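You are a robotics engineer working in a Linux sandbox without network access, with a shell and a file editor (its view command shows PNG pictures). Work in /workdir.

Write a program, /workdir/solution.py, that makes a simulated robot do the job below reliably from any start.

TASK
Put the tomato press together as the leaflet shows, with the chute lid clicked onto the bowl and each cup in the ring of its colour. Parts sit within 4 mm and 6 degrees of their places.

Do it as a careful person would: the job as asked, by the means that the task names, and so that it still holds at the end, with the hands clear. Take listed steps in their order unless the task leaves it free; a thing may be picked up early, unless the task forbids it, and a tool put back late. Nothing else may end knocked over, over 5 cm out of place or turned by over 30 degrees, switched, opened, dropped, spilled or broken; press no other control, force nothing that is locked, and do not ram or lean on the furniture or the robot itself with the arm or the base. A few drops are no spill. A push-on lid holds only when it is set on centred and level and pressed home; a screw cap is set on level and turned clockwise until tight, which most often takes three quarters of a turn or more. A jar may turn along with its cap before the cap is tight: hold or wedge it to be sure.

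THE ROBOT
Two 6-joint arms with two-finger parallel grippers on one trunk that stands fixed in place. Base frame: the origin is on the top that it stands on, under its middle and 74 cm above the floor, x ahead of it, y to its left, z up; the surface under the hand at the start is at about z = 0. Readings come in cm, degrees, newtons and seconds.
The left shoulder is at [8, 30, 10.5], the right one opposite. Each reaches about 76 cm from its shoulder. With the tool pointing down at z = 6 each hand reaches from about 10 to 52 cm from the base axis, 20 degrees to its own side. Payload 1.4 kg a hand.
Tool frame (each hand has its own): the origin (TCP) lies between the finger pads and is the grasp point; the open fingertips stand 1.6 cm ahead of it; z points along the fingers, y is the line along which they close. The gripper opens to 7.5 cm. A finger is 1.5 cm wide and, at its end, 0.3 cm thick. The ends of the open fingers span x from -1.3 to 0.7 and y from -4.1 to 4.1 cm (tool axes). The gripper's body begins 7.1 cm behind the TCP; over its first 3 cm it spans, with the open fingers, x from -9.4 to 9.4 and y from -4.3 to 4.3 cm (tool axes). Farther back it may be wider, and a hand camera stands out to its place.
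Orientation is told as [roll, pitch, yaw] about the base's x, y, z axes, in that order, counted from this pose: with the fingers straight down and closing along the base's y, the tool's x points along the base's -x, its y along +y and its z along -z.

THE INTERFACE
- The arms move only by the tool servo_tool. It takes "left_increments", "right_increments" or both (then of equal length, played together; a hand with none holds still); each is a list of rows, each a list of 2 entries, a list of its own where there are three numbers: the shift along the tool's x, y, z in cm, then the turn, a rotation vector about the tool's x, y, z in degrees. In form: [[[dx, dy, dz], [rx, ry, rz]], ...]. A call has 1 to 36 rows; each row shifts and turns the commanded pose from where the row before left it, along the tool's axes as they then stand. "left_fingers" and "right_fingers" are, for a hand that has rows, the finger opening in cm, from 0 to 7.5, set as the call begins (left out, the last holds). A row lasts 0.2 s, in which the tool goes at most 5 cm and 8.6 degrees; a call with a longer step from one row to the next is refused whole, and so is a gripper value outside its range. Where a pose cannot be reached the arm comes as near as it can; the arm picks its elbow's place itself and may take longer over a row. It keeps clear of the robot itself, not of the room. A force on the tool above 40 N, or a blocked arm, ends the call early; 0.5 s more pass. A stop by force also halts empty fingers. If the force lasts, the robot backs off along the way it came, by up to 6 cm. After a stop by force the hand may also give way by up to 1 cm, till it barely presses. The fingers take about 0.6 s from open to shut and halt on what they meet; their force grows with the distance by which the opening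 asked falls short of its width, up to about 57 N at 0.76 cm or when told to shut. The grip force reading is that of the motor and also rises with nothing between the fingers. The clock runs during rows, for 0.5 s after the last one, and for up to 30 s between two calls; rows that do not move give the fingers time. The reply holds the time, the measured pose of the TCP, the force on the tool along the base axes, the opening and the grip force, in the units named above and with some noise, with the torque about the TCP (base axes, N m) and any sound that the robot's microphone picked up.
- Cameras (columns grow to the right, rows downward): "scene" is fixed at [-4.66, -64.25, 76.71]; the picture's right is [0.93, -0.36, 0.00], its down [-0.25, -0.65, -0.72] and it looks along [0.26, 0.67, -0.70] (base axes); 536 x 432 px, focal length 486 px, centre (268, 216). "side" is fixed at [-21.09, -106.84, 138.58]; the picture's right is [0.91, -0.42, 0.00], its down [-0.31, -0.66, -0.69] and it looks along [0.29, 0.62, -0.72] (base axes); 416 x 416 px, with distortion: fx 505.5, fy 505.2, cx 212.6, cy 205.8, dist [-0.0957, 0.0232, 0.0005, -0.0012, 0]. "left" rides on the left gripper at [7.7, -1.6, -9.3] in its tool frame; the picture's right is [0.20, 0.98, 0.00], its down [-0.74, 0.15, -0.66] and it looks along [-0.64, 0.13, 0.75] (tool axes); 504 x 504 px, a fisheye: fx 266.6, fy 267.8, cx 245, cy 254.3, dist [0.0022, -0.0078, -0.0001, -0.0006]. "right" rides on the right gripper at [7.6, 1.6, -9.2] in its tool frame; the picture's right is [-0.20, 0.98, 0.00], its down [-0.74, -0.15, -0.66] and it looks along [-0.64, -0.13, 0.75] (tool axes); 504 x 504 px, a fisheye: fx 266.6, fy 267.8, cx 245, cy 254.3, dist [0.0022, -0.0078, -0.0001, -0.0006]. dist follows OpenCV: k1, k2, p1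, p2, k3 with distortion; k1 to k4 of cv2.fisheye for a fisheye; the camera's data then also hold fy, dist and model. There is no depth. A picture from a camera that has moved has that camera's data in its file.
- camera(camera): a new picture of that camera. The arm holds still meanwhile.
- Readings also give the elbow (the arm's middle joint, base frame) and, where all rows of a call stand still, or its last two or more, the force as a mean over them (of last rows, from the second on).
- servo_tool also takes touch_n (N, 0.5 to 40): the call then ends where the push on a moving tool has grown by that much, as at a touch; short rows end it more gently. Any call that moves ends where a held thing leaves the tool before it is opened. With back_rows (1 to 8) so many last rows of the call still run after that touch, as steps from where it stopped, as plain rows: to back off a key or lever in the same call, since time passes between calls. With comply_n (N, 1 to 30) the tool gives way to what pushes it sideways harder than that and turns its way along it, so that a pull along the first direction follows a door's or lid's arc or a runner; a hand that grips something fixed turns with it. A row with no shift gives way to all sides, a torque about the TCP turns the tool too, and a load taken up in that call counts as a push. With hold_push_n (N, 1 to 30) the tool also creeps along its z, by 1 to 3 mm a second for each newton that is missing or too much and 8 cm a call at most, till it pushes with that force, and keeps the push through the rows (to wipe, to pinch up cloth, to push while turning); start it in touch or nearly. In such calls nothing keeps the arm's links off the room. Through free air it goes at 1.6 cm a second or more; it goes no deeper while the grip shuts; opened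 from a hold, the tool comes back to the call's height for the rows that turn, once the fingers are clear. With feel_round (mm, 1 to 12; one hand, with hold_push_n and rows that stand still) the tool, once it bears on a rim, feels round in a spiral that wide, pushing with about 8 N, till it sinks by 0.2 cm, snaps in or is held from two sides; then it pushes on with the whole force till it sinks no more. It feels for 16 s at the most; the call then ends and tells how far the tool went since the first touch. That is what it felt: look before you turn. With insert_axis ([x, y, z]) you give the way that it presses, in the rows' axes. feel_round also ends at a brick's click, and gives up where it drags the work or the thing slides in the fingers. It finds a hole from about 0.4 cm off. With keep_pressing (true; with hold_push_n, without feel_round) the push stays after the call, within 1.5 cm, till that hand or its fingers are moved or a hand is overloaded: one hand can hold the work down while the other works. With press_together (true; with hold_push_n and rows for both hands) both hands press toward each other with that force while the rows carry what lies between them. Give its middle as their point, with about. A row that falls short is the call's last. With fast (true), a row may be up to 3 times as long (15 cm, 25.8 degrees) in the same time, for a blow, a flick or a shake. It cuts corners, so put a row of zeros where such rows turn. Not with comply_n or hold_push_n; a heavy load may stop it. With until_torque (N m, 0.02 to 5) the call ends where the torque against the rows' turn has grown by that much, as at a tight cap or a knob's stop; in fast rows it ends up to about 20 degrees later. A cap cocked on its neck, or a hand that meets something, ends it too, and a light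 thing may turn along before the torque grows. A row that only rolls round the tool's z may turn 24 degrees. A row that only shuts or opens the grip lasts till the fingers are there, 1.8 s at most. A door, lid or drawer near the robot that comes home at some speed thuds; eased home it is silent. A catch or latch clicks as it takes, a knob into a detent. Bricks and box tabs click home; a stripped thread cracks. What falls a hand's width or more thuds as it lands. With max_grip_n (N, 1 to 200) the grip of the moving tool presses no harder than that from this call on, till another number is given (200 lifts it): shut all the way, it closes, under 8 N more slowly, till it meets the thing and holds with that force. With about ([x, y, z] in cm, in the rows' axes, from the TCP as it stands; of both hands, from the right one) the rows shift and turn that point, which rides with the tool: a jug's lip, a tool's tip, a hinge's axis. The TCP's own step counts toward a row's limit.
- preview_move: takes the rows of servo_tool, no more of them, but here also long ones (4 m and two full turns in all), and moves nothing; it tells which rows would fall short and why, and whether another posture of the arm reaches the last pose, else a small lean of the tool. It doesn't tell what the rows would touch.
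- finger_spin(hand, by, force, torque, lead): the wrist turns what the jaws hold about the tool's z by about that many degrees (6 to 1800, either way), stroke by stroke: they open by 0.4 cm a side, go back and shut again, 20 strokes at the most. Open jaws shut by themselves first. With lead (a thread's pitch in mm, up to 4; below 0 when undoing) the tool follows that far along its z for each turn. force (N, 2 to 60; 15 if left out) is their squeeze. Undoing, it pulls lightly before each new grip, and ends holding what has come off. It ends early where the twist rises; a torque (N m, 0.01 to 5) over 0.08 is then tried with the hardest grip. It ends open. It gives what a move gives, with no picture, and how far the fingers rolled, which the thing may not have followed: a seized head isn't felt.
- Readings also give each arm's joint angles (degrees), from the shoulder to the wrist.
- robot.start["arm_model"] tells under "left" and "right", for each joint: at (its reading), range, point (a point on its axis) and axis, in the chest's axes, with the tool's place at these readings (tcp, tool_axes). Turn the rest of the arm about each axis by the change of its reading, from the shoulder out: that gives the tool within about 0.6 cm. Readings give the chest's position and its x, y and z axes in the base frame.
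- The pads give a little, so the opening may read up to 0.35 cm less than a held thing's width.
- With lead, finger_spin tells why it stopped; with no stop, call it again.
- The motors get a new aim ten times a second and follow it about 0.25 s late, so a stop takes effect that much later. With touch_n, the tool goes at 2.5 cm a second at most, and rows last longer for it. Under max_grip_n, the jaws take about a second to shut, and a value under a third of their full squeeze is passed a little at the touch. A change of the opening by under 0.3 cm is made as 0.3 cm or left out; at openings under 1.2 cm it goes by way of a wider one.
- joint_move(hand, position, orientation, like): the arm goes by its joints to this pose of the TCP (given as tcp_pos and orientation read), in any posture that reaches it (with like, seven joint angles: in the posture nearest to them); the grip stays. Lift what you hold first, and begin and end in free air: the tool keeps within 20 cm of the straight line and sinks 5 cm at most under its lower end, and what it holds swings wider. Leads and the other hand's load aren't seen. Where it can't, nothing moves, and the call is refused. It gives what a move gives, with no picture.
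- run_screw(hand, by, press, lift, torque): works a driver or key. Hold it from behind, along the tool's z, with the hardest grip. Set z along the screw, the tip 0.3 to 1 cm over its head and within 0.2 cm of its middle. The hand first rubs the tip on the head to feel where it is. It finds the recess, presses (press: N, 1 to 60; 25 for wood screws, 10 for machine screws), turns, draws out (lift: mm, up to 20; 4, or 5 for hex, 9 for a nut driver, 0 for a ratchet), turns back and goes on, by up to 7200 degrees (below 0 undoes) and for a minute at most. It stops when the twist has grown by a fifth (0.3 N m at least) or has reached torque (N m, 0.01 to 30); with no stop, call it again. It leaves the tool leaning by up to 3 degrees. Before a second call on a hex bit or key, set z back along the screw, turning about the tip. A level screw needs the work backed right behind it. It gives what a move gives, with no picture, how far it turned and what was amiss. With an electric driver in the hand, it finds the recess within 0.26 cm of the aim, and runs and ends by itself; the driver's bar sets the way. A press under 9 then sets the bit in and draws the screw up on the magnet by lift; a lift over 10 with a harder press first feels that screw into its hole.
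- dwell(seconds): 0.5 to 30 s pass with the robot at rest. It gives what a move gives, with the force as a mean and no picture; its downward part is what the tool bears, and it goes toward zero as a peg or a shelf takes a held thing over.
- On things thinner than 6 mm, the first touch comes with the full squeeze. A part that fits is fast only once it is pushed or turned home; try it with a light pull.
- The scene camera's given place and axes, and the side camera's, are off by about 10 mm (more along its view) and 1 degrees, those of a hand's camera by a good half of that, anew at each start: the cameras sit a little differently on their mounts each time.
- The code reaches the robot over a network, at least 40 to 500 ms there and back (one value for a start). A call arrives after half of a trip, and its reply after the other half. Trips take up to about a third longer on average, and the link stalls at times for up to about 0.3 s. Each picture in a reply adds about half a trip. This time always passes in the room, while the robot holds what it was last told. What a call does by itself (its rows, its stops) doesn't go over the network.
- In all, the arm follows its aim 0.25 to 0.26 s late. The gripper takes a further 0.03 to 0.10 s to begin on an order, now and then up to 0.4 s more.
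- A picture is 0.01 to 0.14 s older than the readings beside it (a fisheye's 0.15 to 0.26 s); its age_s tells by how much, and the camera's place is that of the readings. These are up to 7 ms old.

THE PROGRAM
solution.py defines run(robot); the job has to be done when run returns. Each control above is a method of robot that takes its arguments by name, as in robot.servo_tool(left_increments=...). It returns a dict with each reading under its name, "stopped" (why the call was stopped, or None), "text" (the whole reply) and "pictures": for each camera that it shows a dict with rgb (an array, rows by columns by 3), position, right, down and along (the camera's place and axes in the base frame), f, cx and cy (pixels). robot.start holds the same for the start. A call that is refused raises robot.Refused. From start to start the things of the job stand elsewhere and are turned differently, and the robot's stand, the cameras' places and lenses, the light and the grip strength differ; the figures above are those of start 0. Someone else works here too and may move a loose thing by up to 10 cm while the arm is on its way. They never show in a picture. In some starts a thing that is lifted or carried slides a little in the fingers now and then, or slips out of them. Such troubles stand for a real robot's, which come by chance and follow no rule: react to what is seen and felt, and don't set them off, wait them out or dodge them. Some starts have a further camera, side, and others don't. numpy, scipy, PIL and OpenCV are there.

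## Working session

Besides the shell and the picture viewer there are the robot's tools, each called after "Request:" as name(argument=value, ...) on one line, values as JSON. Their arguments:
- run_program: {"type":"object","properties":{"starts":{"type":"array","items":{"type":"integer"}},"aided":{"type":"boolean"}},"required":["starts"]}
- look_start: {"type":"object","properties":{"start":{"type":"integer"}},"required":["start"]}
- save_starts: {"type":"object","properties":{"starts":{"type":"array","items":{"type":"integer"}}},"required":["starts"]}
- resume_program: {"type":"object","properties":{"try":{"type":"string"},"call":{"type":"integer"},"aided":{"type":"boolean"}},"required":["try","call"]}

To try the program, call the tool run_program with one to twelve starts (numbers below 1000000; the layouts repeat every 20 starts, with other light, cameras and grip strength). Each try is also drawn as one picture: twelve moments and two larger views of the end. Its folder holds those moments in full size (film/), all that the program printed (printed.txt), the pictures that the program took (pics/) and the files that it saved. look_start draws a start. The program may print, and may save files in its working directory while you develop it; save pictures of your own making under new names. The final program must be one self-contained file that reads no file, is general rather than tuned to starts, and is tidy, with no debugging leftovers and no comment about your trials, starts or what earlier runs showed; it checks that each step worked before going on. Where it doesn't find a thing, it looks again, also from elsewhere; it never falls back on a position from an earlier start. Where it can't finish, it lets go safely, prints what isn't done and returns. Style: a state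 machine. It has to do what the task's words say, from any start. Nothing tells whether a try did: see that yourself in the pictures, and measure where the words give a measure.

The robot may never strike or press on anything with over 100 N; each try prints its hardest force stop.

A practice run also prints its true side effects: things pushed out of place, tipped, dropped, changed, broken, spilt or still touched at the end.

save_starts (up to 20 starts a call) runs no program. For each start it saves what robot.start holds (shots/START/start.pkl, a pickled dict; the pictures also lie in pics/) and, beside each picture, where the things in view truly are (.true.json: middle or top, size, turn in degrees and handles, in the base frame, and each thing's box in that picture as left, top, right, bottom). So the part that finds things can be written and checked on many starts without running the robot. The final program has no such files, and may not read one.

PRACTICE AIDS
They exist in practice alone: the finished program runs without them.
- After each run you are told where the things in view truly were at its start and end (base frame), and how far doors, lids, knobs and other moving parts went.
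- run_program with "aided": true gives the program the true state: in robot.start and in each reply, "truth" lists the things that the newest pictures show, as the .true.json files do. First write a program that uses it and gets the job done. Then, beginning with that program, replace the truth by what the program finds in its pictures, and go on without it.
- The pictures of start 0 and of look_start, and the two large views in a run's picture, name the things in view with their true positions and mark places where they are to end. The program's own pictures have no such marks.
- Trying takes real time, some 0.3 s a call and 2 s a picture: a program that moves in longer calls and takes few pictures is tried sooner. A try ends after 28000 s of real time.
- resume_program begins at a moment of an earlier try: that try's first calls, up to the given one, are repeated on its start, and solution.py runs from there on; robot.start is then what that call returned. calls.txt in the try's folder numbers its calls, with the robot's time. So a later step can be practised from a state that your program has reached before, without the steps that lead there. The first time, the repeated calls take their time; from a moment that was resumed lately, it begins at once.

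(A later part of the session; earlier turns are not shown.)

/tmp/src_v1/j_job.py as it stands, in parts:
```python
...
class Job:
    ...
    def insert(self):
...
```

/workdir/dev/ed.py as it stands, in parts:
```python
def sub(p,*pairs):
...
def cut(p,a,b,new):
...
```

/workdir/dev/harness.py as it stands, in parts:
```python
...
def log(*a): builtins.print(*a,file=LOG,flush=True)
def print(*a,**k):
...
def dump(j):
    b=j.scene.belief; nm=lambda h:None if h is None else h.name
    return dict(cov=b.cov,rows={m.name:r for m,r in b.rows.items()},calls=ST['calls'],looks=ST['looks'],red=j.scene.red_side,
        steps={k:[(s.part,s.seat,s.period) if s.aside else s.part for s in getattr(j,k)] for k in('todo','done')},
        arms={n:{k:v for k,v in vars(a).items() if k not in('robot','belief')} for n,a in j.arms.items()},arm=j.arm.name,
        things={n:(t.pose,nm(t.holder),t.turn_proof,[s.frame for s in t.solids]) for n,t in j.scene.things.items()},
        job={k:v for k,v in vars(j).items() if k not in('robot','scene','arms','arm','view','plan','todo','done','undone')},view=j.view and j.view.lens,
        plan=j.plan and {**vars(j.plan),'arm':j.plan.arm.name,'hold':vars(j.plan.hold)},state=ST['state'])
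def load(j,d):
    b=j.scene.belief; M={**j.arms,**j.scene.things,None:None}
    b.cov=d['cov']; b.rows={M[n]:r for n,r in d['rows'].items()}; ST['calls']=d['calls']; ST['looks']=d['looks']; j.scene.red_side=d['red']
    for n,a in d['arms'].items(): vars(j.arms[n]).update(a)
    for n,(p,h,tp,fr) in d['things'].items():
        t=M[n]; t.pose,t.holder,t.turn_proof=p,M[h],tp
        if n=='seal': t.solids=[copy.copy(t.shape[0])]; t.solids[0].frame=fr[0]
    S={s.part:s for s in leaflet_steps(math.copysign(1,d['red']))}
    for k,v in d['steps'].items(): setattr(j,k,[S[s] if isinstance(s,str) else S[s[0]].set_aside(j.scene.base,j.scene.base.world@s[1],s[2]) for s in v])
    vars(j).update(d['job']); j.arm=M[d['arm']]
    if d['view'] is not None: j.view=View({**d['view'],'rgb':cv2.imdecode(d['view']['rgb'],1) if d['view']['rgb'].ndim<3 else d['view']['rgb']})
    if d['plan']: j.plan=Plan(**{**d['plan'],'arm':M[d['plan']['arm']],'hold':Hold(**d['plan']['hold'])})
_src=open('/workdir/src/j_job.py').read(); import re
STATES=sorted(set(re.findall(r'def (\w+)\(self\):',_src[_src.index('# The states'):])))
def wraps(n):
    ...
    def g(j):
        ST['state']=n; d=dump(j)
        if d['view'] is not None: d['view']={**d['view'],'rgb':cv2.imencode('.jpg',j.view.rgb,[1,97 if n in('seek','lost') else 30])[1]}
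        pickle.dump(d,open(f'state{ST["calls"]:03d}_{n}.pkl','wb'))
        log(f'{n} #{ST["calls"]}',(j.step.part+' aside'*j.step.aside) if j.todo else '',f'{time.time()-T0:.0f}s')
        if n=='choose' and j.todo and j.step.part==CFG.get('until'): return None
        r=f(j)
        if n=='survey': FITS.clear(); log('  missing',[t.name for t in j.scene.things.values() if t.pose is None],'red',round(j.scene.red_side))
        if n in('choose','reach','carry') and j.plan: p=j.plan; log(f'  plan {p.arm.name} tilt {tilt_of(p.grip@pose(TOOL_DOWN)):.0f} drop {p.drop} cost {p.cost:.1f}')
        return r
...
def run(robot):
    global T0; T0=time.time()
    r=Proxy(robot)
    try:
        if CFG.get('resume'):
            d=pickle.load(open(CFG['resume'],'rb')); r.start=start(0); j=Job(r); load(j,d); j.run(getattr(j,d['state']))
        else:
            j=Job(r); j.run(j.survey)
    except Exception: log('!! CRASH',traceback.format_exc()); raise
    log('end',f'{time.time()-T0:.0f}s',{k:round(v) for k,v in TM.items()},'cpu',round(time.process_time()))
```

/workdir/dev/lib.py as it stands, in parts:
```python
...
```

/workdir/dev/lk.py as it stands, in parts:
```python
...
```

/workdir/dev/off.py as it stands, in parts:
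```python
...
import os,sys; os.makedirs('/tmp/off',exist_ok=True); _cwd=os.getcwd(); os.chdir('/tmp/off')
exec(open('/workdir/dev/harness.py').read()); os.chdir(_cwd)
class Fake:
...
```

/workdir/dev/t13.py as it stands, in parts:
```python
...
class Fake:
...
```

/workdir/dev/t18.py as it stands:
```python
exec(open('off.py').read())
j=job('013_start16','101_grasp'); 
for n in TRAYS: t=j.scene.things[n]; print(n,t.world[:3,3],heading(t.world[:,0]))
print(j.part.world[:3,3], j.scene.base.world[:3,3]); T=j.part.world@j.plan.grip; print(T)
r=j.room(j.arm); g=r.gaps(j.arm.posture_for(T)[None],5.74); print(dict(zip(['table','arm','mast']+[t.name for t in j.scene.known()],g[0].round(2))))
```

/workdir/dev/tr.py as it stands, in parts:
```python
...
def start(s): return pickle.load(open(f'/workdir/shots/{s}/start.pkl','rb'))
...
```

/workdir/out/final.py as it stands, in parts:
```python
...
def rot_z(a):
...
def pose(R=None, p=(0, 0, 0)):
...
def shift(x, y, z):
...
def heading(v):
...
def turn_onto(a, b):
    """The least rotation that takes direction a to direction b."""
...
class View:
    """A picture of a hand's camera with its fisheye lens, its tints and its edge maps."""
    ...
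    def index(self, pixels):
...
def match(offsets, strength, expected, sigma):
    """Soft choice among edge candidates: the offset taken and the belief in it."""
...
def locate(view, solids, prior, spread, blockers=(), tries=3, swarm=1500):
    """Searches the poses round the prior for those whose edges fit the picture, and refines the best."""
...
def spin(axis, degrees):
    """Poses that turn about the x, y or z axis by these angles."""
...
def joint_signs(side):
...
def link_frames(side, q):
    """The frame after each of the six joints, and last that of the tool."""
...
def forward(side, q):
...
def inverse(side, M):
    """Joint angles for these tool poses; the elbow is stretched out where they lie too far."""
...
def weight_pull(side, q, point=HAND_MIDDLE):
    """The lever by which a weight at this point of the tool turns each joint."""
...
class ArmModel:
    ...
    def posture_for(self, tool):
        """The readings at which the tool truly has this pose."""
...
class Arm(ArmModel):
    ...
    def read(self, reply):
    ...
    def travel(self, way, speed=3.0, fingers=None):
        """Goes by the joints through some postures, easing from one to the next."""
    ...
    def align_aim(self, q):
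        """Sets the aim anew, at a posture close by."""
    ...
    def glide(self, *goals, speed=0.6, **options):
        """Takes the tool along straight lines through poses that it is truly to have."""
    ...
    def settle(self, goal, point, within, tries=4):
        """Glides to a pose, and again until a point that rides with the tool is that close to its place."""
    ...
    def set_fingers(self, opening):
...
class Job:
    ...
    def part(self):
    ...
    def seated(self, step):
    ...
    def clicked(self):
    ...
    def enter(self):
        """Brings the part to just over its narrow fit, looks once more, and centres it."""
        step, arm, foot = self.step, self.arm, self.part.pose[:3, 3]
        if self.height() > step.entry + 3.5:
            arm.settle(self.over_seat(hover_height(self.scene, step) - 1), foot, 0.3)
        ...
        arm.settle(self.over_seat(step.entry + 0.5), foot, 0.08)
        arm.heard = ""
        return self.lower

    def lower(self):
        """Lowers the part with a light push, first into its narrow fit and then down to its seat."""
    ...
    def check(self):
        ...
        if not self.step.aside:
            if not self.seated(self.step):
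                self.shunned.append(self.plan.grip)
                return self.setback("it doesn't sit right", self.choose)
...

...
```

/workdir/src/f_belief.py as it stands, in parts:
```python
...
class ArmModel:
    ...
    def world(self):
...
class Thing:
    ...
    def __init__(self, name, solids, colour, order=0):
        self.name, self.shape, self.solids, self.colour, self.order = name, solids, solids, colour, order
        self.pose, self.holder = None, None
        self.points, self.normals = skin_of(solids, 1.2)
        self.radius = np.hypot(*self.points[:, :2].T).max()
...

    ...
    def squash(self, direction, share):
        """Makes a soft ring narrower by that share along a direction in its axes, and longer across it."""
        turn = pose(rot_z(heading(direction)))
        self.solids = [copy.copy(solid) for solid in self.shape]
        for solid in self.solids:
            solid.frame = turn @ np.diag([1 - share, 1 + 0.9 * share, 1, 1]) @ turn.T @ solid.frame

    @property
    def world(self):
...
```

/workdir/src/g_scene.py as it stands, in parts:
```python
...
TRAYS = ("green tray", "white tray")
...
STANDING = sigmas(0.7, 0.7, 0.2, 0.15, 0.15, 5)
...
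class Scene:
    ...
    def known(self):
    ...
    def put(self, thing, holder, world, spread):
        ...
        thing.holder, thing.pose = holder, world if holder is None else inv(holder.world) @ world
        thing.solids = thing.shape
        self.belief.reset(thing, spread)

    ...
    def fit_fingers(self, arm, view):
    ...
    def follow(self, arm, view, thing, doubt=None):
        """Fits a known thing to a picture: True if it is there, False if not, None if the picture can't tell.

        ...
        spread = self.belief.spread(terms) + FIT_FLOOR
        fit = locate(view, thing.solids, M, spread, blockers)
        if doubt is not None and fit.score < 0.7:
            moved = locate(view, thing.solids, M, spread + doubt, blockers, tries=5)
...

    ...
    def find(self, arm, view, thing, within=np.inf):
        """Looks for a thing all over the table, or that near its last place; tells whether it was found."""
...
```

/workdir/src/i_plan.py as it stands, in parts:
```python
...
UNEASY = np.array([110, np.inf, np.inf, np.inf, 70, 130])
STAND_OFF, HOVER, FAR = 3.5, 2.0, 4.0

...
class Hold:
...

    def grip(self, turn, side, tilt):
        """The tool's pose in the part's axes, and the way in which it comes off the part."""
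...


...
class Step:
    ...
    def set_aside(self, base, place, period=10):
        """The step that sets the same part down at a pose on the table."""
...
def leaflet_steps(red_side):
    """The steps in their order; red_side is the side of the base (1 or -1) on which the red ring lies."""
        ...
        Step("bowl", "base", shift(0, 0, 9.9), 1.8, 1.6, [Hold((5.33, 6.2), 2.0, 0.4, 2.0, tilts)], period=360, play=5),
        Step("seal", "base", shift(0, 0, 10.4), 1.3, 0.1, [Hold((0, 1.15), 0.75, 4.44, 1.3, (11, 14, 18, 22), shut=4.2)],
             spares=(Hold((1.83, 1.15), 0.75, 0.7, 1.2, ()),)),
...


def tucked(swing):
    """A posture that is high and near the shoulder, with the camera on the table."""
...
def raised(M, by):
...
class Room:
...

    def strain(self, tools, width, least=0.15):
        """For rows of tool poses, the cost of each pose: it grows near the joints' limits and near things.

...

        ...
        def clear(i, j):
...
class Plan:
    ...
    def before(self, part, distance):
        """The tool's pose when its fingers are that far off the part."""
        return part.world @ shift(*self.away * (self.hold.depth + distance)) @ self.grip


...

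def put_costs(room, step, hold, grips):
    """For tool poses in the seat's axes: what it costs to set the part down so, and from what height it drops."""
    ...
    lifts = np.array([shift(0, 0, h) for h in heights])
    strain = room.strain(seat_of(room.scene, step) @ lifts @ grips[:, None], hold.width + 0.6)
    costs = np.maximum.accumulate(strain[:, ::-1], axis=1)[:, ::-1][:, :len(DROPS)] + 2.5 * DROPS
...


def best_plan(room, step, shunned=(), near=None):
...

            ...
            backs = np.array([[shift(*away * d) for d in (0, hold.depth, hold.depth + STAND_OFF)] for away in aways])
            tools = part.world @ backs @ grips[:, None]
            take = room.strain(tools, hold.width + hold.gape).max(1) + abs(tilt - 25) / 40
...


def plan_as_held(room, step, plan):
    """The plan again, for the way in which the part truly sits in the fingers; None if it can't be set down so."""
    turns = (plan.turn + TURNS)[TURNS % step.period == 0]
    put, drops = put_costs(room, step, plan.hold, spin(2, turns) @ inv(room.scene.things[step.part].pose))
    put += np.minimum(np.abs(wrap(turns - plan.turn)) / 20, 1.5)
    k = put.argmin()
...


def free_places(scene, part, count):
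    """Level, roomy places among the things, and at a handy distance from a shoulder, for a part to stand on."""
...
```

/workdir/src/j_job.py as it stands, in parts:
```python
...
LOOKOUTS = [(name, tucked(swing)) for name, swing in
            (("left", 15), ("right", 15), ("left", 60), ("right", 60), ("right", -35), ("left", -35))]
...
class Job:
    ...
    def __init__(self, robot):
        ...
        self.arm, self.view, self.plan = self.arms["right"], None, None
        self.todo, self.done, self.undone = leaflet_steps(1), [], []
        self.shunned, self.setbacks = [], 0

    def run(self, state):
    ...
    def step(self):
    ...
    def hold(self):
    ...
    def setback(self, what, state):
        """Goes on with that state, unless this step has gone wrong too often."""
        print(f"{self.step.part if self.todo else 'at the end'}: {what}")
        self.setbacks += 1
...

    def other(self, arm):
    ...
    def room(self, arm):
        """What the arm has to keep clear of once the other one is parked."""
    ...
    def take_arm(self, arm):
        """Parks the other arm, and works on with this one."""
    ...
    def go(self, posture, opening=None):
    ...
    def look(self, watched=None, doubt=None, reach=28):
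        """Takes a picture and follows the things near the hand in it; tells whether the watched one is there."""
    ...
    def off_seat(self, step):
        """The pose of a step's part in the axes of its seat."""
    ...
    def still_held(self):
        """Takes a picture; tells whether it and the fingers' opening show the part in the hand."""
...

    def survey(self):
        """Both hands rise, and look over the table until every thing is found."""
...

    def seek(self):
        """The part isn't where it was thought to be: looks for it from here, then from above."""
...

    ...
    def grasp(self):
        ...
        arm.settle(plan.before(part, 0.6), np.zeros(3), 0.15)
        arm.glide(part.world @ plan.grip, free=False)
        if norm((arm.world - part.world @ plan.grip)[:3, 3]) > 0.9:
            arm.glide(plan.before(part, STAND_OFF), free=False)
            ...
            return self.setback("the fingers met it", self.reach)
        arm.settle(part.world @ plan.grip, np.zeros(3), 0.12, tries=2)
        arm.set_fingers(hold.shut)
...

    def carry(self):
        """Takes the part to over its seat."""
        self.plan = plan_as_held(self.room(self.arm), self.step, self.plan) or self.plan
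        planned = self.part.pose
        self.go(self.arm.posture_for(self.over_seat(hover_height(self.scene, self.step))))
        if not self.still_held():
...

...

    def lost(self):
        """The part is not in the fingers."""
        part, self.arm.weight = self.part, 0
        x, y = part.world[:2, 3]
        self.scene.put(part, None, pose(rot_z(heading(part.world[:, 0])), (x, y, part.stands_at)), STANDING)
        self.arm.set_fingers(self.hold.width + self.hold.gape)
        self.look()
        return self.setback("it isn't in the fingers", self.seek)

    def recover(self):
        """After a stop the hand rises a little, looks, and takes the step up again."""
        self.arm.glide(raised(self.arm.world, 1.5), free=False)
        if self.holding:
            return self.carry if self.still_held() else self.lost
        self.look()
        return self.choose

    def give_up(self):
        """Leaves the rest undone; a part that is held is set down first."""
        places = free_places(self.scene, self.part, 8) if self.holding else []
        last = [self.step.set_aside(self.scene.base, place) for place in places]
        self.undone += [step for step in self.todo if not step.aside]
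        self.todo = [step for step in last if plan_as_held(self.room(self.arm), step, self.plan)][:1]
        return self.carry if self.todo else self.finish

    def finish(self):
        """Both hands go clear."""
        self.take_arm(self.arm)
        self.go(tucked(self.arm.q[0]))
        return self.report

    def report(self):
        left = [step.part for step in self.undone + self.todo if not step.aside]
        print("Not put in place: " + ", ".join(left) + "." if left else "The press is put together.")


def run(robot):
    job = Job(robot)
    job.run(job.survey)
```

View /workdir/out/a.png

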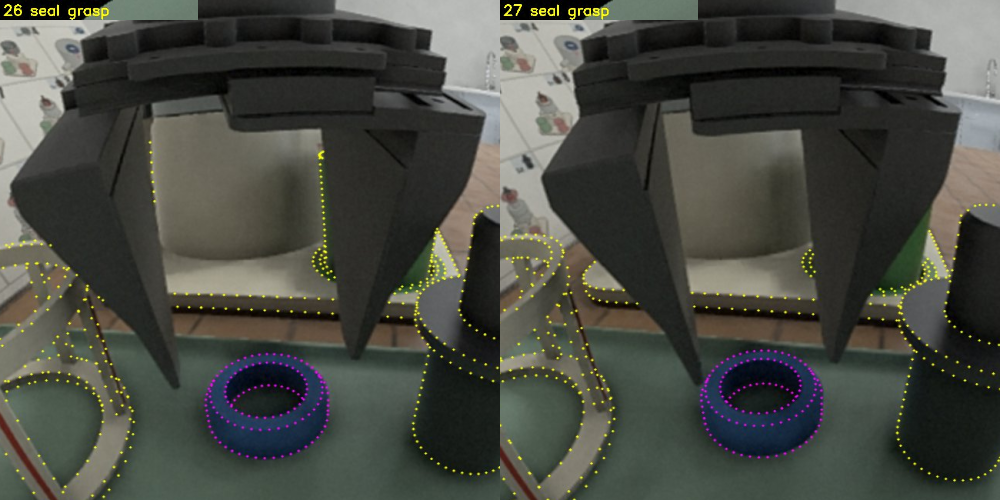

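```bash
cd /workdir/dev; sed -i 's/^for n in TRAYS.*//' t18.py; cat >> t18.py <<'EOF'
print(j.arm.posture_for(T), j.arms['left'].q)
EOF
python t18.py; python - <<'EOF'
import json
for l in open('/workdir/runs/013_start16/lags.jsonl'):
    d=json.loads(l)
    if 102<=d['c']<=109: print(d['c'],[round(x,2) for x in d['short']],[round(x,2) for x in d['lag']],[round(x,1) for x in d['q']],d['F'],d['T'])
EOF
grep -n "find\|missing\|look[1-6]#" ../runs/013_start16/log.txt | cut -c1-400 | head
```

```text
[38.11 -9.62  0.36] [ 43.92 -26.89   0.  ]
[[-0.39  0.92  0.1  37.89]
 [ 0.89  0.4  -0.22 -9.12]
 [-0.24 -0.   -0.97  2.28]
 [ 0.    0.    0.    1.  ]]
{'table': np.float64(0.3), 'arm': np.float64(4.0), 'mast': np.float64(4.0), 'green cup': np.float64(3.07), 'red cup': np.float64(4.0), 'base': np.float64(3.65), 'bowl': np.float64(4.0), 'funnel': np.float64(4.0), 'lid': np.float64(4.0), 'sieve': np.float64(4.0), 'cage': np.float64(0.74), 'pusher': np.float64(0.3), 'auger': np.float64(4.0), 'seal': np.float64(0.66), 'green tray': np.float64(0.82)}
[ 35.17  24.71  96.85  63.51 103.89 104.14] [-34.41 -26.85  99.74  85.31  89.93  -0.66]
102 [0.02, 0.05, -0.11, 0.09, -0.03, 0.06] [0.46, 0.98, 0.64, -0.51, -0.48, 0.43] [35.1, 23.5, 94.0, 67.5, 103.9, 104.1] [0.5, -0.1, 2.1] [-0.08, 0.04, 0.03]
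104 [0.03, 0.27, -0.12, 0.06, -0.13, -0.05] [0.12, 1.24, 0.55, -0.48, -0.61, -0.38] [35.1, 23.6, 95.1, 66.2, 103.8, 104.0] [0.2, 0.1, 3.1] [-0.06, 0.03, -0.02]
105 [0.01, -0.18, 0.69, -0.4, -0.1, -0.09] [0.27, 0.93, 1.3, -0.9, -0.65, -0.07] [35.1, 24.9, 96.3, 63.9, 103.8, 104.0] [1.1, -0.3, 2.1] [-0.07, 0.06, 0.03]
106 [0.08, -0.04, 0.39, 0.19, -0.1, -0.02] [0.25, -1.12, 0.99, -0.32, -0.56, -0.27] [35.0, 24.7, 96.6, 63.3, 103.8, 104.0] [5.3, 4.0, 1.1] [-0.03, 0.12, -0.04]
107 [-0.02, -0.09, 0.37, 0.05, -0.16, 0.03] [0.33, -0.49, 1.12, 1.01, -0.6, 0.12] [35.1, 24.8, 96.6, 63.4, 103.9, 103.9] [6.3, 3.0, 2.6] [-0.03, 0.1, 0.01]
109 [-0.01, -0.12, -0.08, -0.74, -0.09, -0.05] [0.07, -1.23, -0.91, 0.26, -0.04, -0.02] [35.2, 23.5, 94.3, 68.7, 103.9, 104.0] [-0.2, -1.0, -2.5] [0.08, -0.03, -0.01]
10:  missing ['white tray'] red 65
16:  look1#18 r True red cup 0.73/147 d0.41 a1.2; green cup 0.85/40 d0.15 a0.3; auger 0.71/82 d0.26 a0.2
21:  look2#20 r True red cup 0.76/147 d0.19 a0.5; green cup 0.96/24 d0.07 a0.1; auger 0.61/81 d0.07 a0.1
27:  look3#25 r True red cup 0.78/129 d0.15 a0.8; green cup 0.97/21 d0.08 a0.1; auger 0.67/86 d0.06 a0.1
32:  look4#27 r True red cup 0.80/130 d0.10 a0.1; green cup 0.84/89 d0.46 a0.1; base 0.88/358 d0.22 a0.2; lid 0.80/106 d0.06 a0.1; pusher 0.87/76 d0.19 a0.1; seal 0.73/42 d0.04 a0.0
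38:  look5#29 r True red cup 0.81/130 d0.05 a0.1; green cup 0.83/73 d0.08 a0.1; base 0.87/371 d0.09 a0.1; lid 0.78/90 d0.03 a0.1; pusher 0.87/79 d0.07 a0.1; seal 0.70/41 d0.03 a0.0
51:  look6#37 r True red cup 0.83/118 d0.39 a0.5; green cup 0.83/81 d0.09 a0.2; base 0.86/354 d0.02 a0.0; lid 0.79/98 d0.03 a0.0; pusher 0.85/76 d0.05 a0.1; seal 0.73/42 d0.02 a0.0
204:    find seal True 37.74 -9.97 0.28
260:    find seal False 
263:    find seal False 
```

```bash
cd /workdir; grep -E "look.* auger|^(reach|grasp|carry).*auger" -A2 runs/013_start2/log.txt | sed -n '/^reach/,$p' | grep -E "look|truth" | cut -c1-120 | head -14; python dev/lk.py 013_start2 38 39 40 42 -b 300 280 760 800 -s 520 -c 2
```

```text
  look38#138 r True auger 0.65/155 d0.43 a0.8; funnel 0.74/142 d0.10 a0.2
     truth 40.81 -11.47 4.10 [0.4, 7.8] tilt 0 yaw 158.0 | est 40.85 -11.03 4.14 yaw 158
  look39#140 r True auger 0.66/155 d0.16 a0.4; funnel 0.69/166 d0.17 a0.3
     truth 40.81 -11.47 4.10 [0.4, 7.8] tilt 0 yaw 158.0 | est 40.86 -11.02 4.13 yaw 158
  look40#145 r True auger 0.63/138 d0.22 a3.3; funnel 0.68/167 d0.22 a0.0
     truth 40.70 -11.66 6.00 [2.2, 9.7] tilt 1 yaw 158.0 | est 40.83 -11.23 5.94 yaw 154
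  look41#148 r True auger 0.58/137 d0.02 a0.3; green cup 0.52/27 d0.28 a0.3; base 0.69/65 d0.12 a0.1; bowl 0.74/150 d0.0
     truth -0.69 0.06 22.00 [18.1, 26.0] tilt 4 yaw -56.0 | est -0.69 0.06 21.90 yaw -61
  look42#151 r False auger 0.49/103 d0.01 a0.2 MISS; green cup 0.63/51 d0.07 a0.2; base 0.75/68 d0.15 a0.1; bowl 0.74/17
     truth 0.02 0.11 18.80 [14.9, 22.7] tilt 3 yaw -55.0 | est 0.03 0.02 18.70 yaw -60
  look43#157 r True auger 0.63/74 d0.23 a0.8; green cup 0.65/50 d0.29 a0.3; base 0.77/78 d0.11 a0.4; bowl 0.74/176 d0.04
     truth 0.01 0.01 15.60 [11.9, 19.3] tilt 0 yaw -56.0 | est -0.03 0.03 15.45 yaw -60
```

View /workdir/out/a.png

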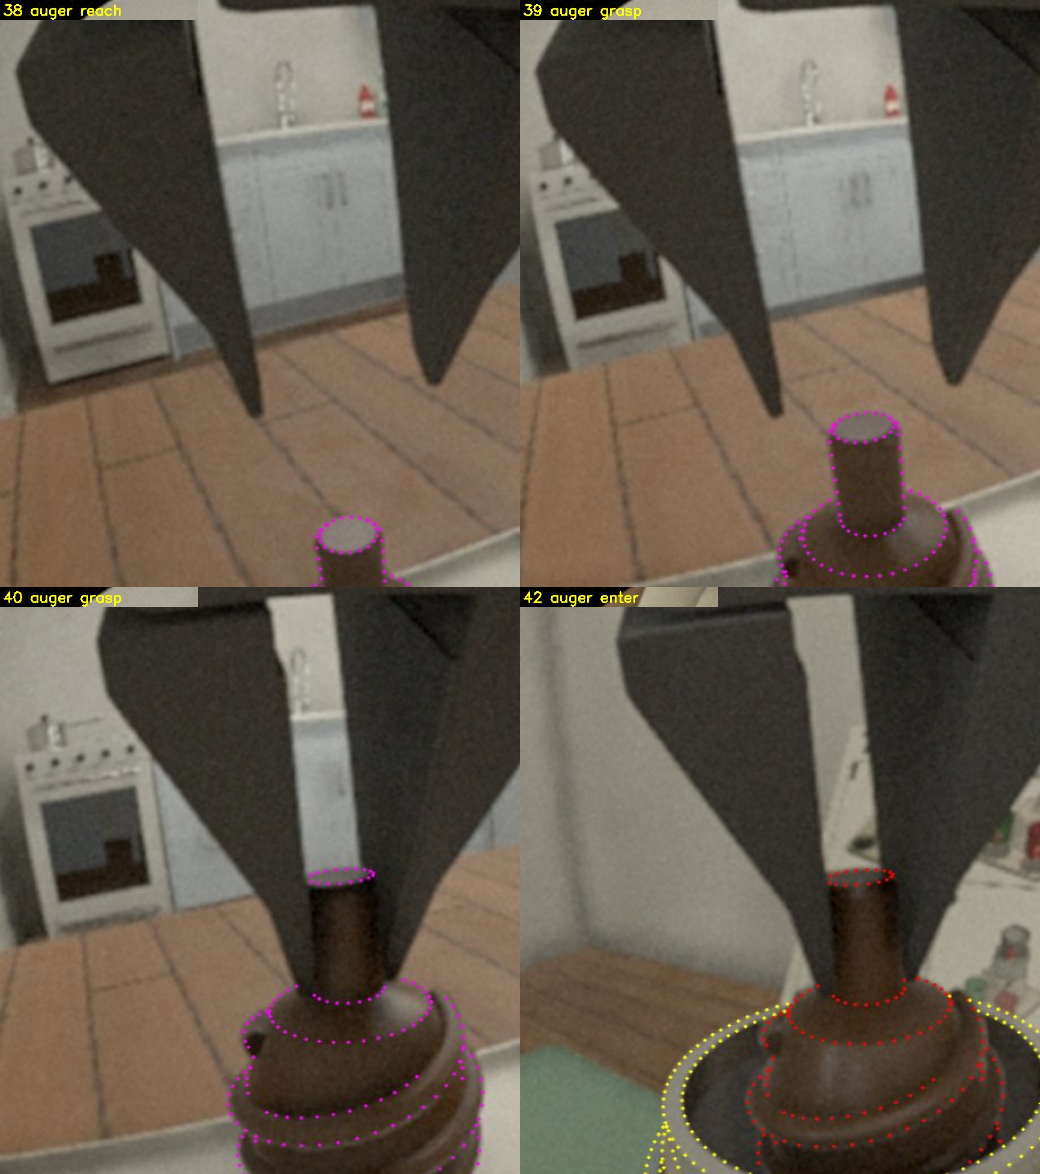

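```bash
cd /workdir; cat > dev/inh.py <<'EOF'
# table: at each 'enter' look: estimate against truth
import sys,re,glob
for d in sorted(sum((glob.glob(f'/workdir/runs/{a}*') for a in sys.argv[1:]),[])):
    L=open(d+'/log.txt').read().split('\n'); st=part=None
    for i,l in enumerate(L):
        m=re.match(r'(\w+) #\d+ (.*?) ?\d+s$',l)
        if m: st,part=m.groups()
        if st=='enter' and l.startswith('  look') and 'inhand' in L[i+1] and 'truth' in L[i+2]:
            g=[float(x) for x in L[i+1].split('|')[0].split()[1:]]; t=L[i+2].split(); tr=[float(x) for x in t[1:4]]; e=L[i+2].split('est')[1].split()
            sc=re.search(part.replace(' aside','')+r' ([\d.]+)/(\d+)',l)
            print(f'{d[-7:]:8s}{part:11s}',sc and sc.group(0).split()[-1],'inh',' '.join(f'{x:5.2f}' for x in g[:3]),' '.join(f'{x:5.1f}' for x in g[3:]),'| err',' '.join(f'{float(e[k])-tr[k]:5.2f}' for k in range(3)),'tilt',L[i+1].split('tilt')[1].split()[0],'true',t[t.index('tilt')+1],'dyaw',round((float(e[4])-float(t[t.index('yaw')+1])+30)%60-30) if part in('auger','bowl','cage') else '')
EOF
python dev/inh.py 013 | sort -k2,2 -s
```

```text
_start2 auger       0.49/103 inh  0.25 -0.04 -0.01  -1.0  -3.0  -6.1 | err  0.01 -0.09 -0.10 tilt 0.3 true 3 dyaw -5
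start10 bowl        0.75/217 inh  0.11 -0.32 -0.06  -0.6   0.7  -0.1 | err  0.02 -0.16 -0.14 tilt 0.2 true 0 dyaw -1
start16 bowl aside  0.81/241 inh  0.01  0.10 -0.06  -0.0   0.9  -2.3 | err -0.07 -0.46 -0.10 tilt 0.2 true 0 dyaw 
start16 bowl        0.70/241 inh  0.04 -0.17 -0.08  -0.3   0.4   2.7 | err -0.01 -0.23 -0.14 tilt 0.2 true 0 dyaw 1
_start2 bowl        0.74/225 inh -0.12 -0.25 -0.05  -0.8  -0.4  -1.8 | err -0.10 -0.14 -0.04 tilt 0.2 true 0 dyaw 1
_start3 bowl        0.78/222 inh -0.07 -0.24  0.15  -0.7  -1.1  -2.8 | err -0.06 -0.08 -0.04 tilt 0.2 true 0 dyaw 1
_start2 cage        0.66/486 inh  0.09  0.01  0.08   0.8   0.0  -0.5 | err -0.08 -0.14  0.03 tilt 0.2 true 0 dyaw 0
_start2 funnel      0.76/146 inh -0.02  0.01 -0.01  -0.1   0.3  -0.3 | err  0.06 -0.02 -0.12 tilt 0.4 true 0 dyaw 
start10 green cup   0.78/134 inh  0.01  0.07  0.04   1.2  -0.1   0.1 | err  0.15 -0.21  0.05 tilt 0.1 true 0 dyaw 
start16 green cup   0.80/131 inh  0.08  0.09 -0.04   1.0   0.1   0.0 | err  0.03 -0.21 -0.03 tilt 0.1 true 0 dyaw 
_start2 green cup   0.69/126 inh  0.23 -0.02  0.00   0.9  -0.3  -0.0 | err  0.11 -0.16 -0.09 tilt 0.1 true 0 dyaw 
_start3 green cup   0.76/148 inh  0.02  0.19 -0.08   2.0   0.6  -0.0 | err  0.02 -0.12  0.05 tilt 0.4 true 1 dyaw 
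_start2 lid         0.72/242 inh  0.01  0.04 -0.05   0.2  -0.0  -0.1 | err  0.04 -0.15 -0.18 tilt 0.2 true 0 dyaw 
_start2 pusher      0.76/119 inh -0.02  0.02  0.00   0.5   0.0   0.2 | err  0.04  0.04 -0.12 tilt 0.2 true 0 dyaw 
start10 red cup     0.80/134 inh  0.09  0.10 -0.19   1.1  -0.5  -0.0 | err  0.11 -0.16 -0.01 tilt 0.4 true 0 dyaw 
start16 red cup     0.81/130 inh  0.03  0.03  0.05   0.9  -0.0   0.1 | err  0.11 -0.10 -0.01 tilt 0.2 true 0 dyaw 
_start2 red cup     0.78/153 inh  0.32 -0.10 -0.05  -1.4  -0.9  -0.1 | err  0.06 -0.04 -0.08 tilt 0.3 true 0 dyaw 
_start3 red cup     0.79/147 inh  0.24 -0.04  0.01  -1.4  -0.7  -0.0 | err  0.13  0.01  0.00 tilt 0.2 true 0 dyaw 
start10 seal        0.82/75 inh  0.57  0.20  0.19   1.4  -3.6   0.8 | err  0.10 -0.50  0.23 tilt 1.3 true 3 dyaw 
start16 seal        0.82/73 inh  0.46  0.13  0.33   1.8  -3.5   0.2 | err  0.03 -0.47  0.22 tilt 1.9 true 2 dyaw 
start16 seal        0.31/66 inh  0.46  0.13  0.33   1.8  -3.5   0.2 | err  0.07 -0.49  0.02 tilt 0.1 true 21 dyaw 
_start2 seal        0.51/26 inh  0.00  0.02  0.04   1.7  -1.0   1.2 | err -0.05 -0.10 -0.08 tilt 0.1 true 2 dyaw 
_start3 seal aside  0.71/93 inh -0.22  0.18  0.01   0.1  -3.9   0.1 | err -0.03  0.14 -0.01 tilt 0.1 true 1 dyaw 
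_start3 seal        0.77/72 inh  0.56 -0.60  0.45  -4.4  -2.2   1.1 | err -0.17 -0.58  0.22 tilt 1.7 true 2 dyaw 
_start3 seal        0.35/49 inh  0.56 -0.60  0.45  -4.4  -2.2   1.1 | err -0.18 -0.60  0.22 tilt 0.4 true 16 dyaw 
_start2 sieve       0.72/141 inh  0.07  0.28  0.06  -0.2   0.9   0.2 | err -0.07 -0.11 -0.03 tilt 0.1 true 0 dyaw 
```

```bash
cd /workdir/dev; cat ed.py; cat > /tmp/e1.py <<'EOF'
import sys; sys.path.insert(0,'/workdir/dev')
from ed import *
B='/workdir/src/f_belief.py'; G='/workdir/src/g_scene.py'; J='/workdir/src/j_job.py'; P='/workdir/src/i_plan.py'
sub(B,'''        self.pose, self.holder = None, None
''','''        self.pose, self.holder, self.forms = None, None, [solids]
''','''        """Makes a soft ring narrower by that share along a direction in its axes, and longer across it."""
        turn = pose(rot_z(heading(direction)))
        self.solids = [copy.copy(solid) for solid in self.shape]
        for solid in self.solids:
            solid.frame = turn @ np.diag([1 - share, 1 + 0.9 * share, 1, 1]) @ turn.T @ solid.frame
''','''        """A soft ring may now show narrower by that share along a direction in its axes, and longer across it."""
        turn, squashed = pose(rot_z(heading(direction))), [copy.copy(solid) for solid in self.shape]
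        for solid in squashed:
            solid.frame = turn @ np.diag([1 - share, 1 + 0.9 * share, 1, 1]) @ turn.T @ solid.frame
        self.forms = [squashed, self.shape]
''')
sub(G,'''        thing.solids = thing.shape
''','''        thing.solids, thing.forms = thing.shape, [thing.shape]
''','''        fit = locate(view, thing.solids, M, spread, blockers)
''','''        fits = [(locate(view, form, M, spread, blockers), form) for form in thing.forms]
        fit, thing.solids = max(fits, key=lambda pair: pair[0].score)
''')
sub(P,'''    def grip(self, turn, side, tilt):''','''    def stance(self, part):
        """The pose for which the part is gripped: its own, but a soft ring is taken as if it lay level."""
        if not self.shut:
            return part.world
        middle = shift(0, 0, part.height / 2)
        M = part.world @ middle
        return pose(turn_onto(M[:3, 2], UP) @ M[:3, :3], M[:3, 3]) @ inv(middle)

    def grip(self, turn, side, tilt):''',
'''        return part.world @ shift(*self.away * (self.hold.depth + distance)) @ self.grip
''','''        return self.hold.stance(part) @ shift(*self.away * (self.hold.depth + distance)) @ self.grip

    def on(self, part):
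        """The tool's pose when it holds the part."""
        return self.hold.stance(part) @ self.grip
''','tools = part.world @ backs @ grips[:, None]','tools = hold.stance(part) @ backs @ grips[:, None]',
'def strain(self, tools, width, least=0.15):','def strain(self, tools, width, least=LEAST_ROOM):',
'STAND_OFF, HOVER, FAR = 3.5, 2.0, 4.0','STAND_OFF, HOVER, FAR, LEAST_ROOM = 3.5, 2.0, 4.0, 0.15',
'def put_costs(room, step, hold, grips):','def put_costs(room, step, hold, grips, least=LEAST_ROOM):',
'grips[:, None], hold.width + 0.6)','grips[:, None], hold.width + 0.6, least)',
'''    put, drops = put_costs(room, step, plan.hold, spin(2, turns) @ inv(room.scene.things[step.part].pose))
''','''    grips = spin(2, turns) @ inv(room.scene.things[step.part].pose)
    put, drops = put_costs(room, step, plan.hold, grips, least=-0.1)
''','4.44, 1.3, (11','4.44, 1.1, (11')
sub(J,'''        self.todo, self.done, self.undone = leaflet_steps(1), [], []
        self.shunned, self.setbacks = [], 0
''','''        self.todo, self.done, self.undone = [], [], []
        self.lookouts, self.shunned, self.setbacks = list(LOOKOUTS), [], 0
''','''        print(f"{self.step.part if self.todo else 'at the end'}: {what}")''','''        print(f"{self.step.part}: {what}" if self.todo else what)''',
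'''        arm.glide(part.world @ plan.grip, free=False)
        if norm((arm.world - part.world @ plan.grip)[:3, 3]) > 0.9:''','''        arm.glide(plan.on(part), free=False)
        if norm((arm.world - plan.on(part))[:3, 3]) > 0.9:''','arm.settle(part.world @ plan.grip,','arm.settle(plan.on(part),',
'''        self.plan = plan_as_held(self.room(self.arm), self.step, self.plan) or self.plan
        planned = self.part.pose
''','''        plan, planned = plan_as_held(self.room(self.arm), self.step, self.plan), self.part.pose
        if plan is None:
            return self.setback("as it is held, it can't be set on its seat", self.set_down)
        self.plan = plan
''','job.run(job.survey)','job.run(job.rise)')
cut(J,'    def survey(self):','    def seek(self):','''    def rise(self):
        """Both hands rise from the table."""
        for arm in self.arms.values():
            self.scene.fit_fingers(arm, View(self.robot.start["pictures"][arm.name]))
            tool, across = forward(arm.side, arm.q), rot_z(-arm.side * arm.q[0])[:, 1]
            lifted = pose(rot(-15 * across) @ tool[:3, :3], tool[:3, 3] + 7 * UP)
            arm.travel([inverse(arm.side, lifted), tucked(arm.q[0])])
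            arm.align_aim(tucked(15))
        return self.survey

    def survey(self):
        """Looks over the table from one lookout after another, until every thing is found."""
        scene, trays_too = self.scene, len(LOOKOUTS) - len(self.lookouts) < 4
        missing = [thing for thing in scene.things.values() if thing.pose is None]
        if not self.lookouts or not any(trays_too or thing.name not in TRAYS for thing in missing):
            return self.begin
        name, posture = self.lookouts.pop(0)
        self.arm = self.arms[name]
        if np.abs(self.other(self.arm).q - tucked(-10)).max() > 40 or self.other(self.arm).q[1] > -20:
            self.other(self.arm).travel([tucked(15)])
        self.arm.travel([posture])
        self.view = self.arm.look()
        scene.fit_fingers(self.arm, self.view)
        for thing in scene.known():
            scene.follow(self.arm, self.view, thing)
        for thing in missing:
            scene.find(self.arm, self.view, thing)
        return self.survey

    def begin(self):
        """Lays the steps out for the base as it was found."""
        self.todo, self.lookouts = leaflet_steps(math.copysign(1, self.scene.red_side)), None
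        if self.scene.base.pose is None:
            print("The base of the press was not found.")
            return self.report
        return self.choose

''')
cut(J,'    def lost(self):','    def report(self):','''    def lost(self):
        """The part is not in the fingers: it has fallen onto its seat, or onto the table."""
        part, arm, off = self.part, self.arm, self.off_seat(self.step)
        if norm(off[:2, 3]) < 1.5:
            return self.setback("it left the fingers over its seat", self.release)
        x, y = part.world[:2, 3]
        self.scene.put(part, None, pose(rot_z(heading(part.world[:, 0])), (x, y, part.stands_at)), STANDING)
        arm.weight = 0
        arm.set_fingers(self.hold.width + self.hold.gape)
        self.look()
        return self.setback("it isn't in the fingers", self.seek)

    def set_down(self):
        """Finds a free place on which the part can be set down as it is held."""
        if self.step.aside and len(self.todo) > 1 and self.todo[1].part == self.step.part:
            self.todo.pop(0)
        for place in free_places(self.scene, self.part, 8):
            aside = self.step.set_aside(self.scene.base, place)
            if plan_as_held(self.room(self.arm), aside, self.plan):
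                self.todo.insert(0, aside)
                return self.carry
        return self.report

    def recover(self):
        """After a stop the hand rises a little, looks, and takes the step up again."""
        self.arm.glide(raised(self.arm.world, 1.5), free=False)
        if self.lookouts is not None:
            return self.survey
        if self.holding:
            return self.carry if self.still_held() else self.lost
        self.look()
        return self.choose

    def give_up(self):
        """Leaves the rest undone; a part that is held is set down first."""
        state = self.set_down() if self.holding else self.finish
        kept = 1 if state == self.carry else 0
        self.todo, self.undone = self.todo[:kept], self.undone + self.todo[kept:]
        return state

    def finish(self):
        """Both hands go clear."""
        self.take_arm(self.arm)
        self.go(tucked(self.arm.q[0]))
        return self.report

''')
H='/workdir/dev/harness.py'
sub(H,"j.run(j.survey)","j.run(j.rise)","if n=='survey': FITS.clear(); log(","if n=='begin': FITS.clear(); log(","[s.frame for s in t.solids]","[s.frame for s in t.forms[0]]",
"t.solids[0].frame=fr[0]","t.solids[0].frame=fr[0]; t.forms=[t.solids,t.shape]")
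EOF
python /tmp/e1.py; cat t13.py
```

```text
def sub(p,*pairs):
    p='/workdir/'+p; s=open(p).read()
    for a,b in zip(pairs[::2],pairs[1::2]):
        assert s.count(a)==1,(p,a,s.count(a)); s=s.replace(a,b)
    open(p,'w').write(s)
def cut(p,a,b,new):
    p='/workdir/'+p; s=open(p).read(); assert s.count(a)==1,(a,s.count(a)); i=s.index(a); k=s.index(b,i) if b else len(s); open(p,'w').write(s[:i]+new+s[k:])
# offline planning on true layouts
from sv import *
class Fake:
    def __init__(s,n): s.start=start(n)
def setup(s):
    j=Job(Fake(s)); tr=truth(s); S=j.scene
    for n,t in S.things.items():
        if NAMES[n] in tr: S.put(t,None,tpose(n,tr[NAMES[n]]),STANDING)
    for a in j.arms.values(): a.q=j.parked(a)
    return j
if __name__=='__main__':
  for s in map(int,sys.argv[1:]):
    j=setup(s); S=j.scene; line=[]; T0=time.time()
    while j.todo:
        st=j.step; t=j.part; seat=seat_of(S,st)
        if t.pose is None: line.append(st.part+' unseen'); S.put(t,None,seat,STANDING); j.todo.pop(0); continue
        p=j.cheapest(st)
        if p is None:
            t0=time.time(); r=j.relay(); line.append(f'{st.part} RELAY {r.__name__} {time.time()-t0:.0f}s')
            if r.__name__!='choose': S.put(t,None,seat,STANDING); j.todo.pop(0)
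            continue
        a=p.arm; q0=a.q; hv=hover_height(S,st)
        def route(q,w):
            R=j.room(a); r=R.route(q,w,2)
            return str(len(r)) if r else 'm' if R.route(q,w,1) else 'X'
        r1=route(a.posture_for(p.before(t,STAND_OFF)),p.hold.width+p.hold.gape)
        W=t.world; a.q=a.posture_for(W@p.grip); S.put(t,a,W,STANDING); a.q=a.posture_for(raised(W,2)@p.grip)
        seat=seat@pose(rot_z(p.turn)); hq=a.posture_for(raised(seat,hv)@p.grip)
        r2=route(hq,p.hold.width); a.q=hq
        S.put(t,None,seat,STANDING); r3=route(q0,p.hold.width+.8); a.q=q0; j.todo.pop(0)
        line.append(f"{st.part[:5]} {a.name[0]}{tilt_of(p.grip@pose(TOOL_DOWN)):.0f} d{p.drop} c{p.cost:.1f} r{r1}{r2}{r3}")
    print(s,'|'.join(line),round(time.time()-T0),flush=True)Traceback (most recent call last):
  File "/tmp/e1.py", line 4, in <module>
    sub(B,'''        self.pose, self.holder = None, None
    ~~~^^^^^^^^^^^^^^^^^^^^^^^^^^^^^^^^^^^^^^^^^^^^^^^^^
    ''','''        self.pose, self.holder, self.forms = None, None, [solids]
    ^^^^^^^^^^^^^^^^^^^^^^^^^^^^^^^^^^^^^^^^^^^^^^^^^^^^^^^^^^^^^^^^^^^^^^^^
    ...<9 lines>...
            self.forms = [squashed, self.shape]
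            ^^^^^^^^^^^^^^^^^^^^^^^^^^^^^^^^^^^
    ''')
    ^^^^
  File "/workdir/dev/ed.py", line 2, in sub
    p='/workdir/'+p; s=open(p).read()
                       ~~~~^^^
FileNotFoundError: [Errno 2] No such file or directory: '/workdir//workdir/src/f_belief.py'
```

```bash
cd /workdir/dev; sed -i "s#'/workdir/src/#'src/#g; s#H='/workdir/dev/#H='dev/#; s#if np.abs(self.other(self.arm).q - tucked(-10)).max() > 40 or#if self.other(self.arm).q[0] > 30 or#" /tmp/e1.py; cat >> /tmp/e1.py <<'EOF'
sub(J,'''            if not self.seated(self.step):
''','''            if not (self.clicked() if self.step.clicks else self.seated(self.step)):
''','''        return self.carry if self.still_held() else self.lost

    def carry''','''        arm.heard = ""
        return self.carry if self.still_held() else self.lost

    def carry''')
sub('dev/t13.py',"j=Job(Fake(s)); tr","j=Job(Fake(s)); j.todo=leaflet_steps(1); j.lookouts=None; tr")
EOF
python /tmp/e1.py && python t13.py 16 3
```

```text
16 red c r10 d0.0 c3.1 r121|green r10 d0.0 c2.6 r131|bowl RELAY choose 2s|bowl l15 d0.0 c2.8 r111|bowl r30 d0.0 c3.4 r121|seal r14 d0.3 c15.8 r232|cage r30 d1.1 c7.9 r221|sieve r30 d1.1 c7.8 r221|auger r30 d0.0 c3.8 r131|lid r40 d0.0 c2.2 r121|funne r51 d0.0 c4.3 r132|pushe r40 d0.3 c7.4 r231 18
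3 red c r20 d0.0 c3.0 r131|green l10 d0.0 c2.9 r221|bowl l30 d0.0 c3.5 r121|seal RELAY choose 4s|seal l0 d0.3 c13.5 r132|seal l14 d0.3 c11.6 r222|cage l30 d1.1 c8.1 r121|sieve l30 d1.1 c8.0 r121|auger l30 d0.0 c4.2 r221|lid l40 d0.0 c2.4 r221|funne l51 d0.0 c4.4 r221|pushe l40 d0.3 c7.6 r131 20
```

```bash
cd /workdir/dev; cat > t14.py <<'EOF'
from lib import *
D=[]
for d in sorted(sum((glob.glob(f'/workdir/runs/{a}*') for a in sys.argv[1:]),[])):
    for l in open(d+'/lags.jsonl'):
        x=json.loads(l); x['run']=d[-11:]+x['arm']; D.append(x)
F=[x for x in D if x['free'] and x['causes']]
names=sorted({x['held'] for x in F if x['held']}); runs=sorted({x['run'] for x in F})
print(len(F),names)
W={s.part:s.weight for s in leaflet_steps(1)}
for k in range(6):
    X=[];y=[];sh=[]
    for x in F:
        c=np.array(x['causes'])[k]
        if abs(c[1])<1: continue
        lever=weight_pull(SIDES[x['arm']],np.array(x['q']),x['at'])[k] if x['held'] else 0
        X.append(np.r_[c[1:],-lever*W.get(x['held'],0)/STIFFNESS[k],[x['run']==r for r in runs]]); y.append(x['lag'][k]); sh.append(x['short'][k])
    X=np.array(X,float);y=np.array(y); w=np.ones(len(y))
    for it in range(5):
        b=np.linalg.solve(X.T@(X*w[:,None])+1e-3*np.eye(X.shape[1]),X.T@(w*y)); r=y-X@b; w=1/(1+(r/.3)**2)
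    print(k,len(y),'fric,pull,fp,load',b[:4],'prior',LAG[k],'off',b[4:].mean().round(2),b[4:].std().round(2),'res',(1.48*np.median(np.abs(r))).round(2),'short',(1.48*np.median(np.abs(sh))).round(2))
# stiffness from the torque readings
for k in range(6):
    X=[];y=[]
    for x in D:
        s=SIDES[x['arm']]; q=np.array(x['q']); *fr,tool=link_frames(s,q); ax=fr[k][:3,JOINT_AXES[k]]*joint_signs(s)[k]
        tau=ax@(np.cross(tool[:3,3]-fr[k][:3,3],x['F'])+100*np.array(x['T'])); X.append(np.r_[x['lag'][k],weight_pull(s,q)[k]/30,[x['run']==r for r in runs]]); y.append(tau)
    X=np.array(X,float);y=np.array(y); b=np.linalg.lstsq(X,y,rcond=None)[0]; print('stiff',k,b[:2],np.std(y-X@b).round(1),np.std(y).round(1))
EOF
python t14.py 013
```

```text
297 ['auger', 'bowl', 'cage', 'funnel', 'green cup', 'lid', 'pusher', 'red cup', 'seal', 'sieve']
0 180 fric,pull,fp,load [0.32 0.   0.   0.  ] prior [0.   0.36 0.   0.  ] off 0.01 0.06 res 0.18 short 0.18
1 243 fric,pull,fp,load [-0.19 -0.14  1.12  1.18] prior [ 0.    0.1  -0.1   0.85] off 0.01 0.05 res 0.2 short 0.23
2 273 fric,pull,fp,load [0.67 0.58 0.16 0.8 ] prior [ 0.   0.3 -0.1  0.5] off -0.65 0.09 res 0.25 short 0.27
3 259 fric,pull,fp,load [ 0.44 -0.73  1.28  1.06] prior [ 0.1   0.66 -1.5   0.75] off 0.01 0.09 res 0.21 short 0.26
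4 186 fric,pull,fp,load [ 0.54 -1.64  3.57  0.81] prior [ 0.    0.58 -1.5   0.75] off -0.05 0.07 res 0.18 short 0.22
5 189 fric,pull,fp,load [ 0.57 -0.    0.    1.38] prior [0.   0.52 0.   0.  ] off 0.03 0.06 res 0.21 short 0.26
stiff 0 [-57.16   0.  ] 22.5 28.7
stiff 1 [-14.78  -5.61] 91.4 93.5
stiff 2 [-150.48 -187.4 ] 79.1 153.3
stiff 3 [ 43.64 -71.29] 100.9 108.6
stiff 4 [ 2.62 27.33] 16.2 16.4
stiff 5 [-14.04  -0.  ] 8.8 11.3
```

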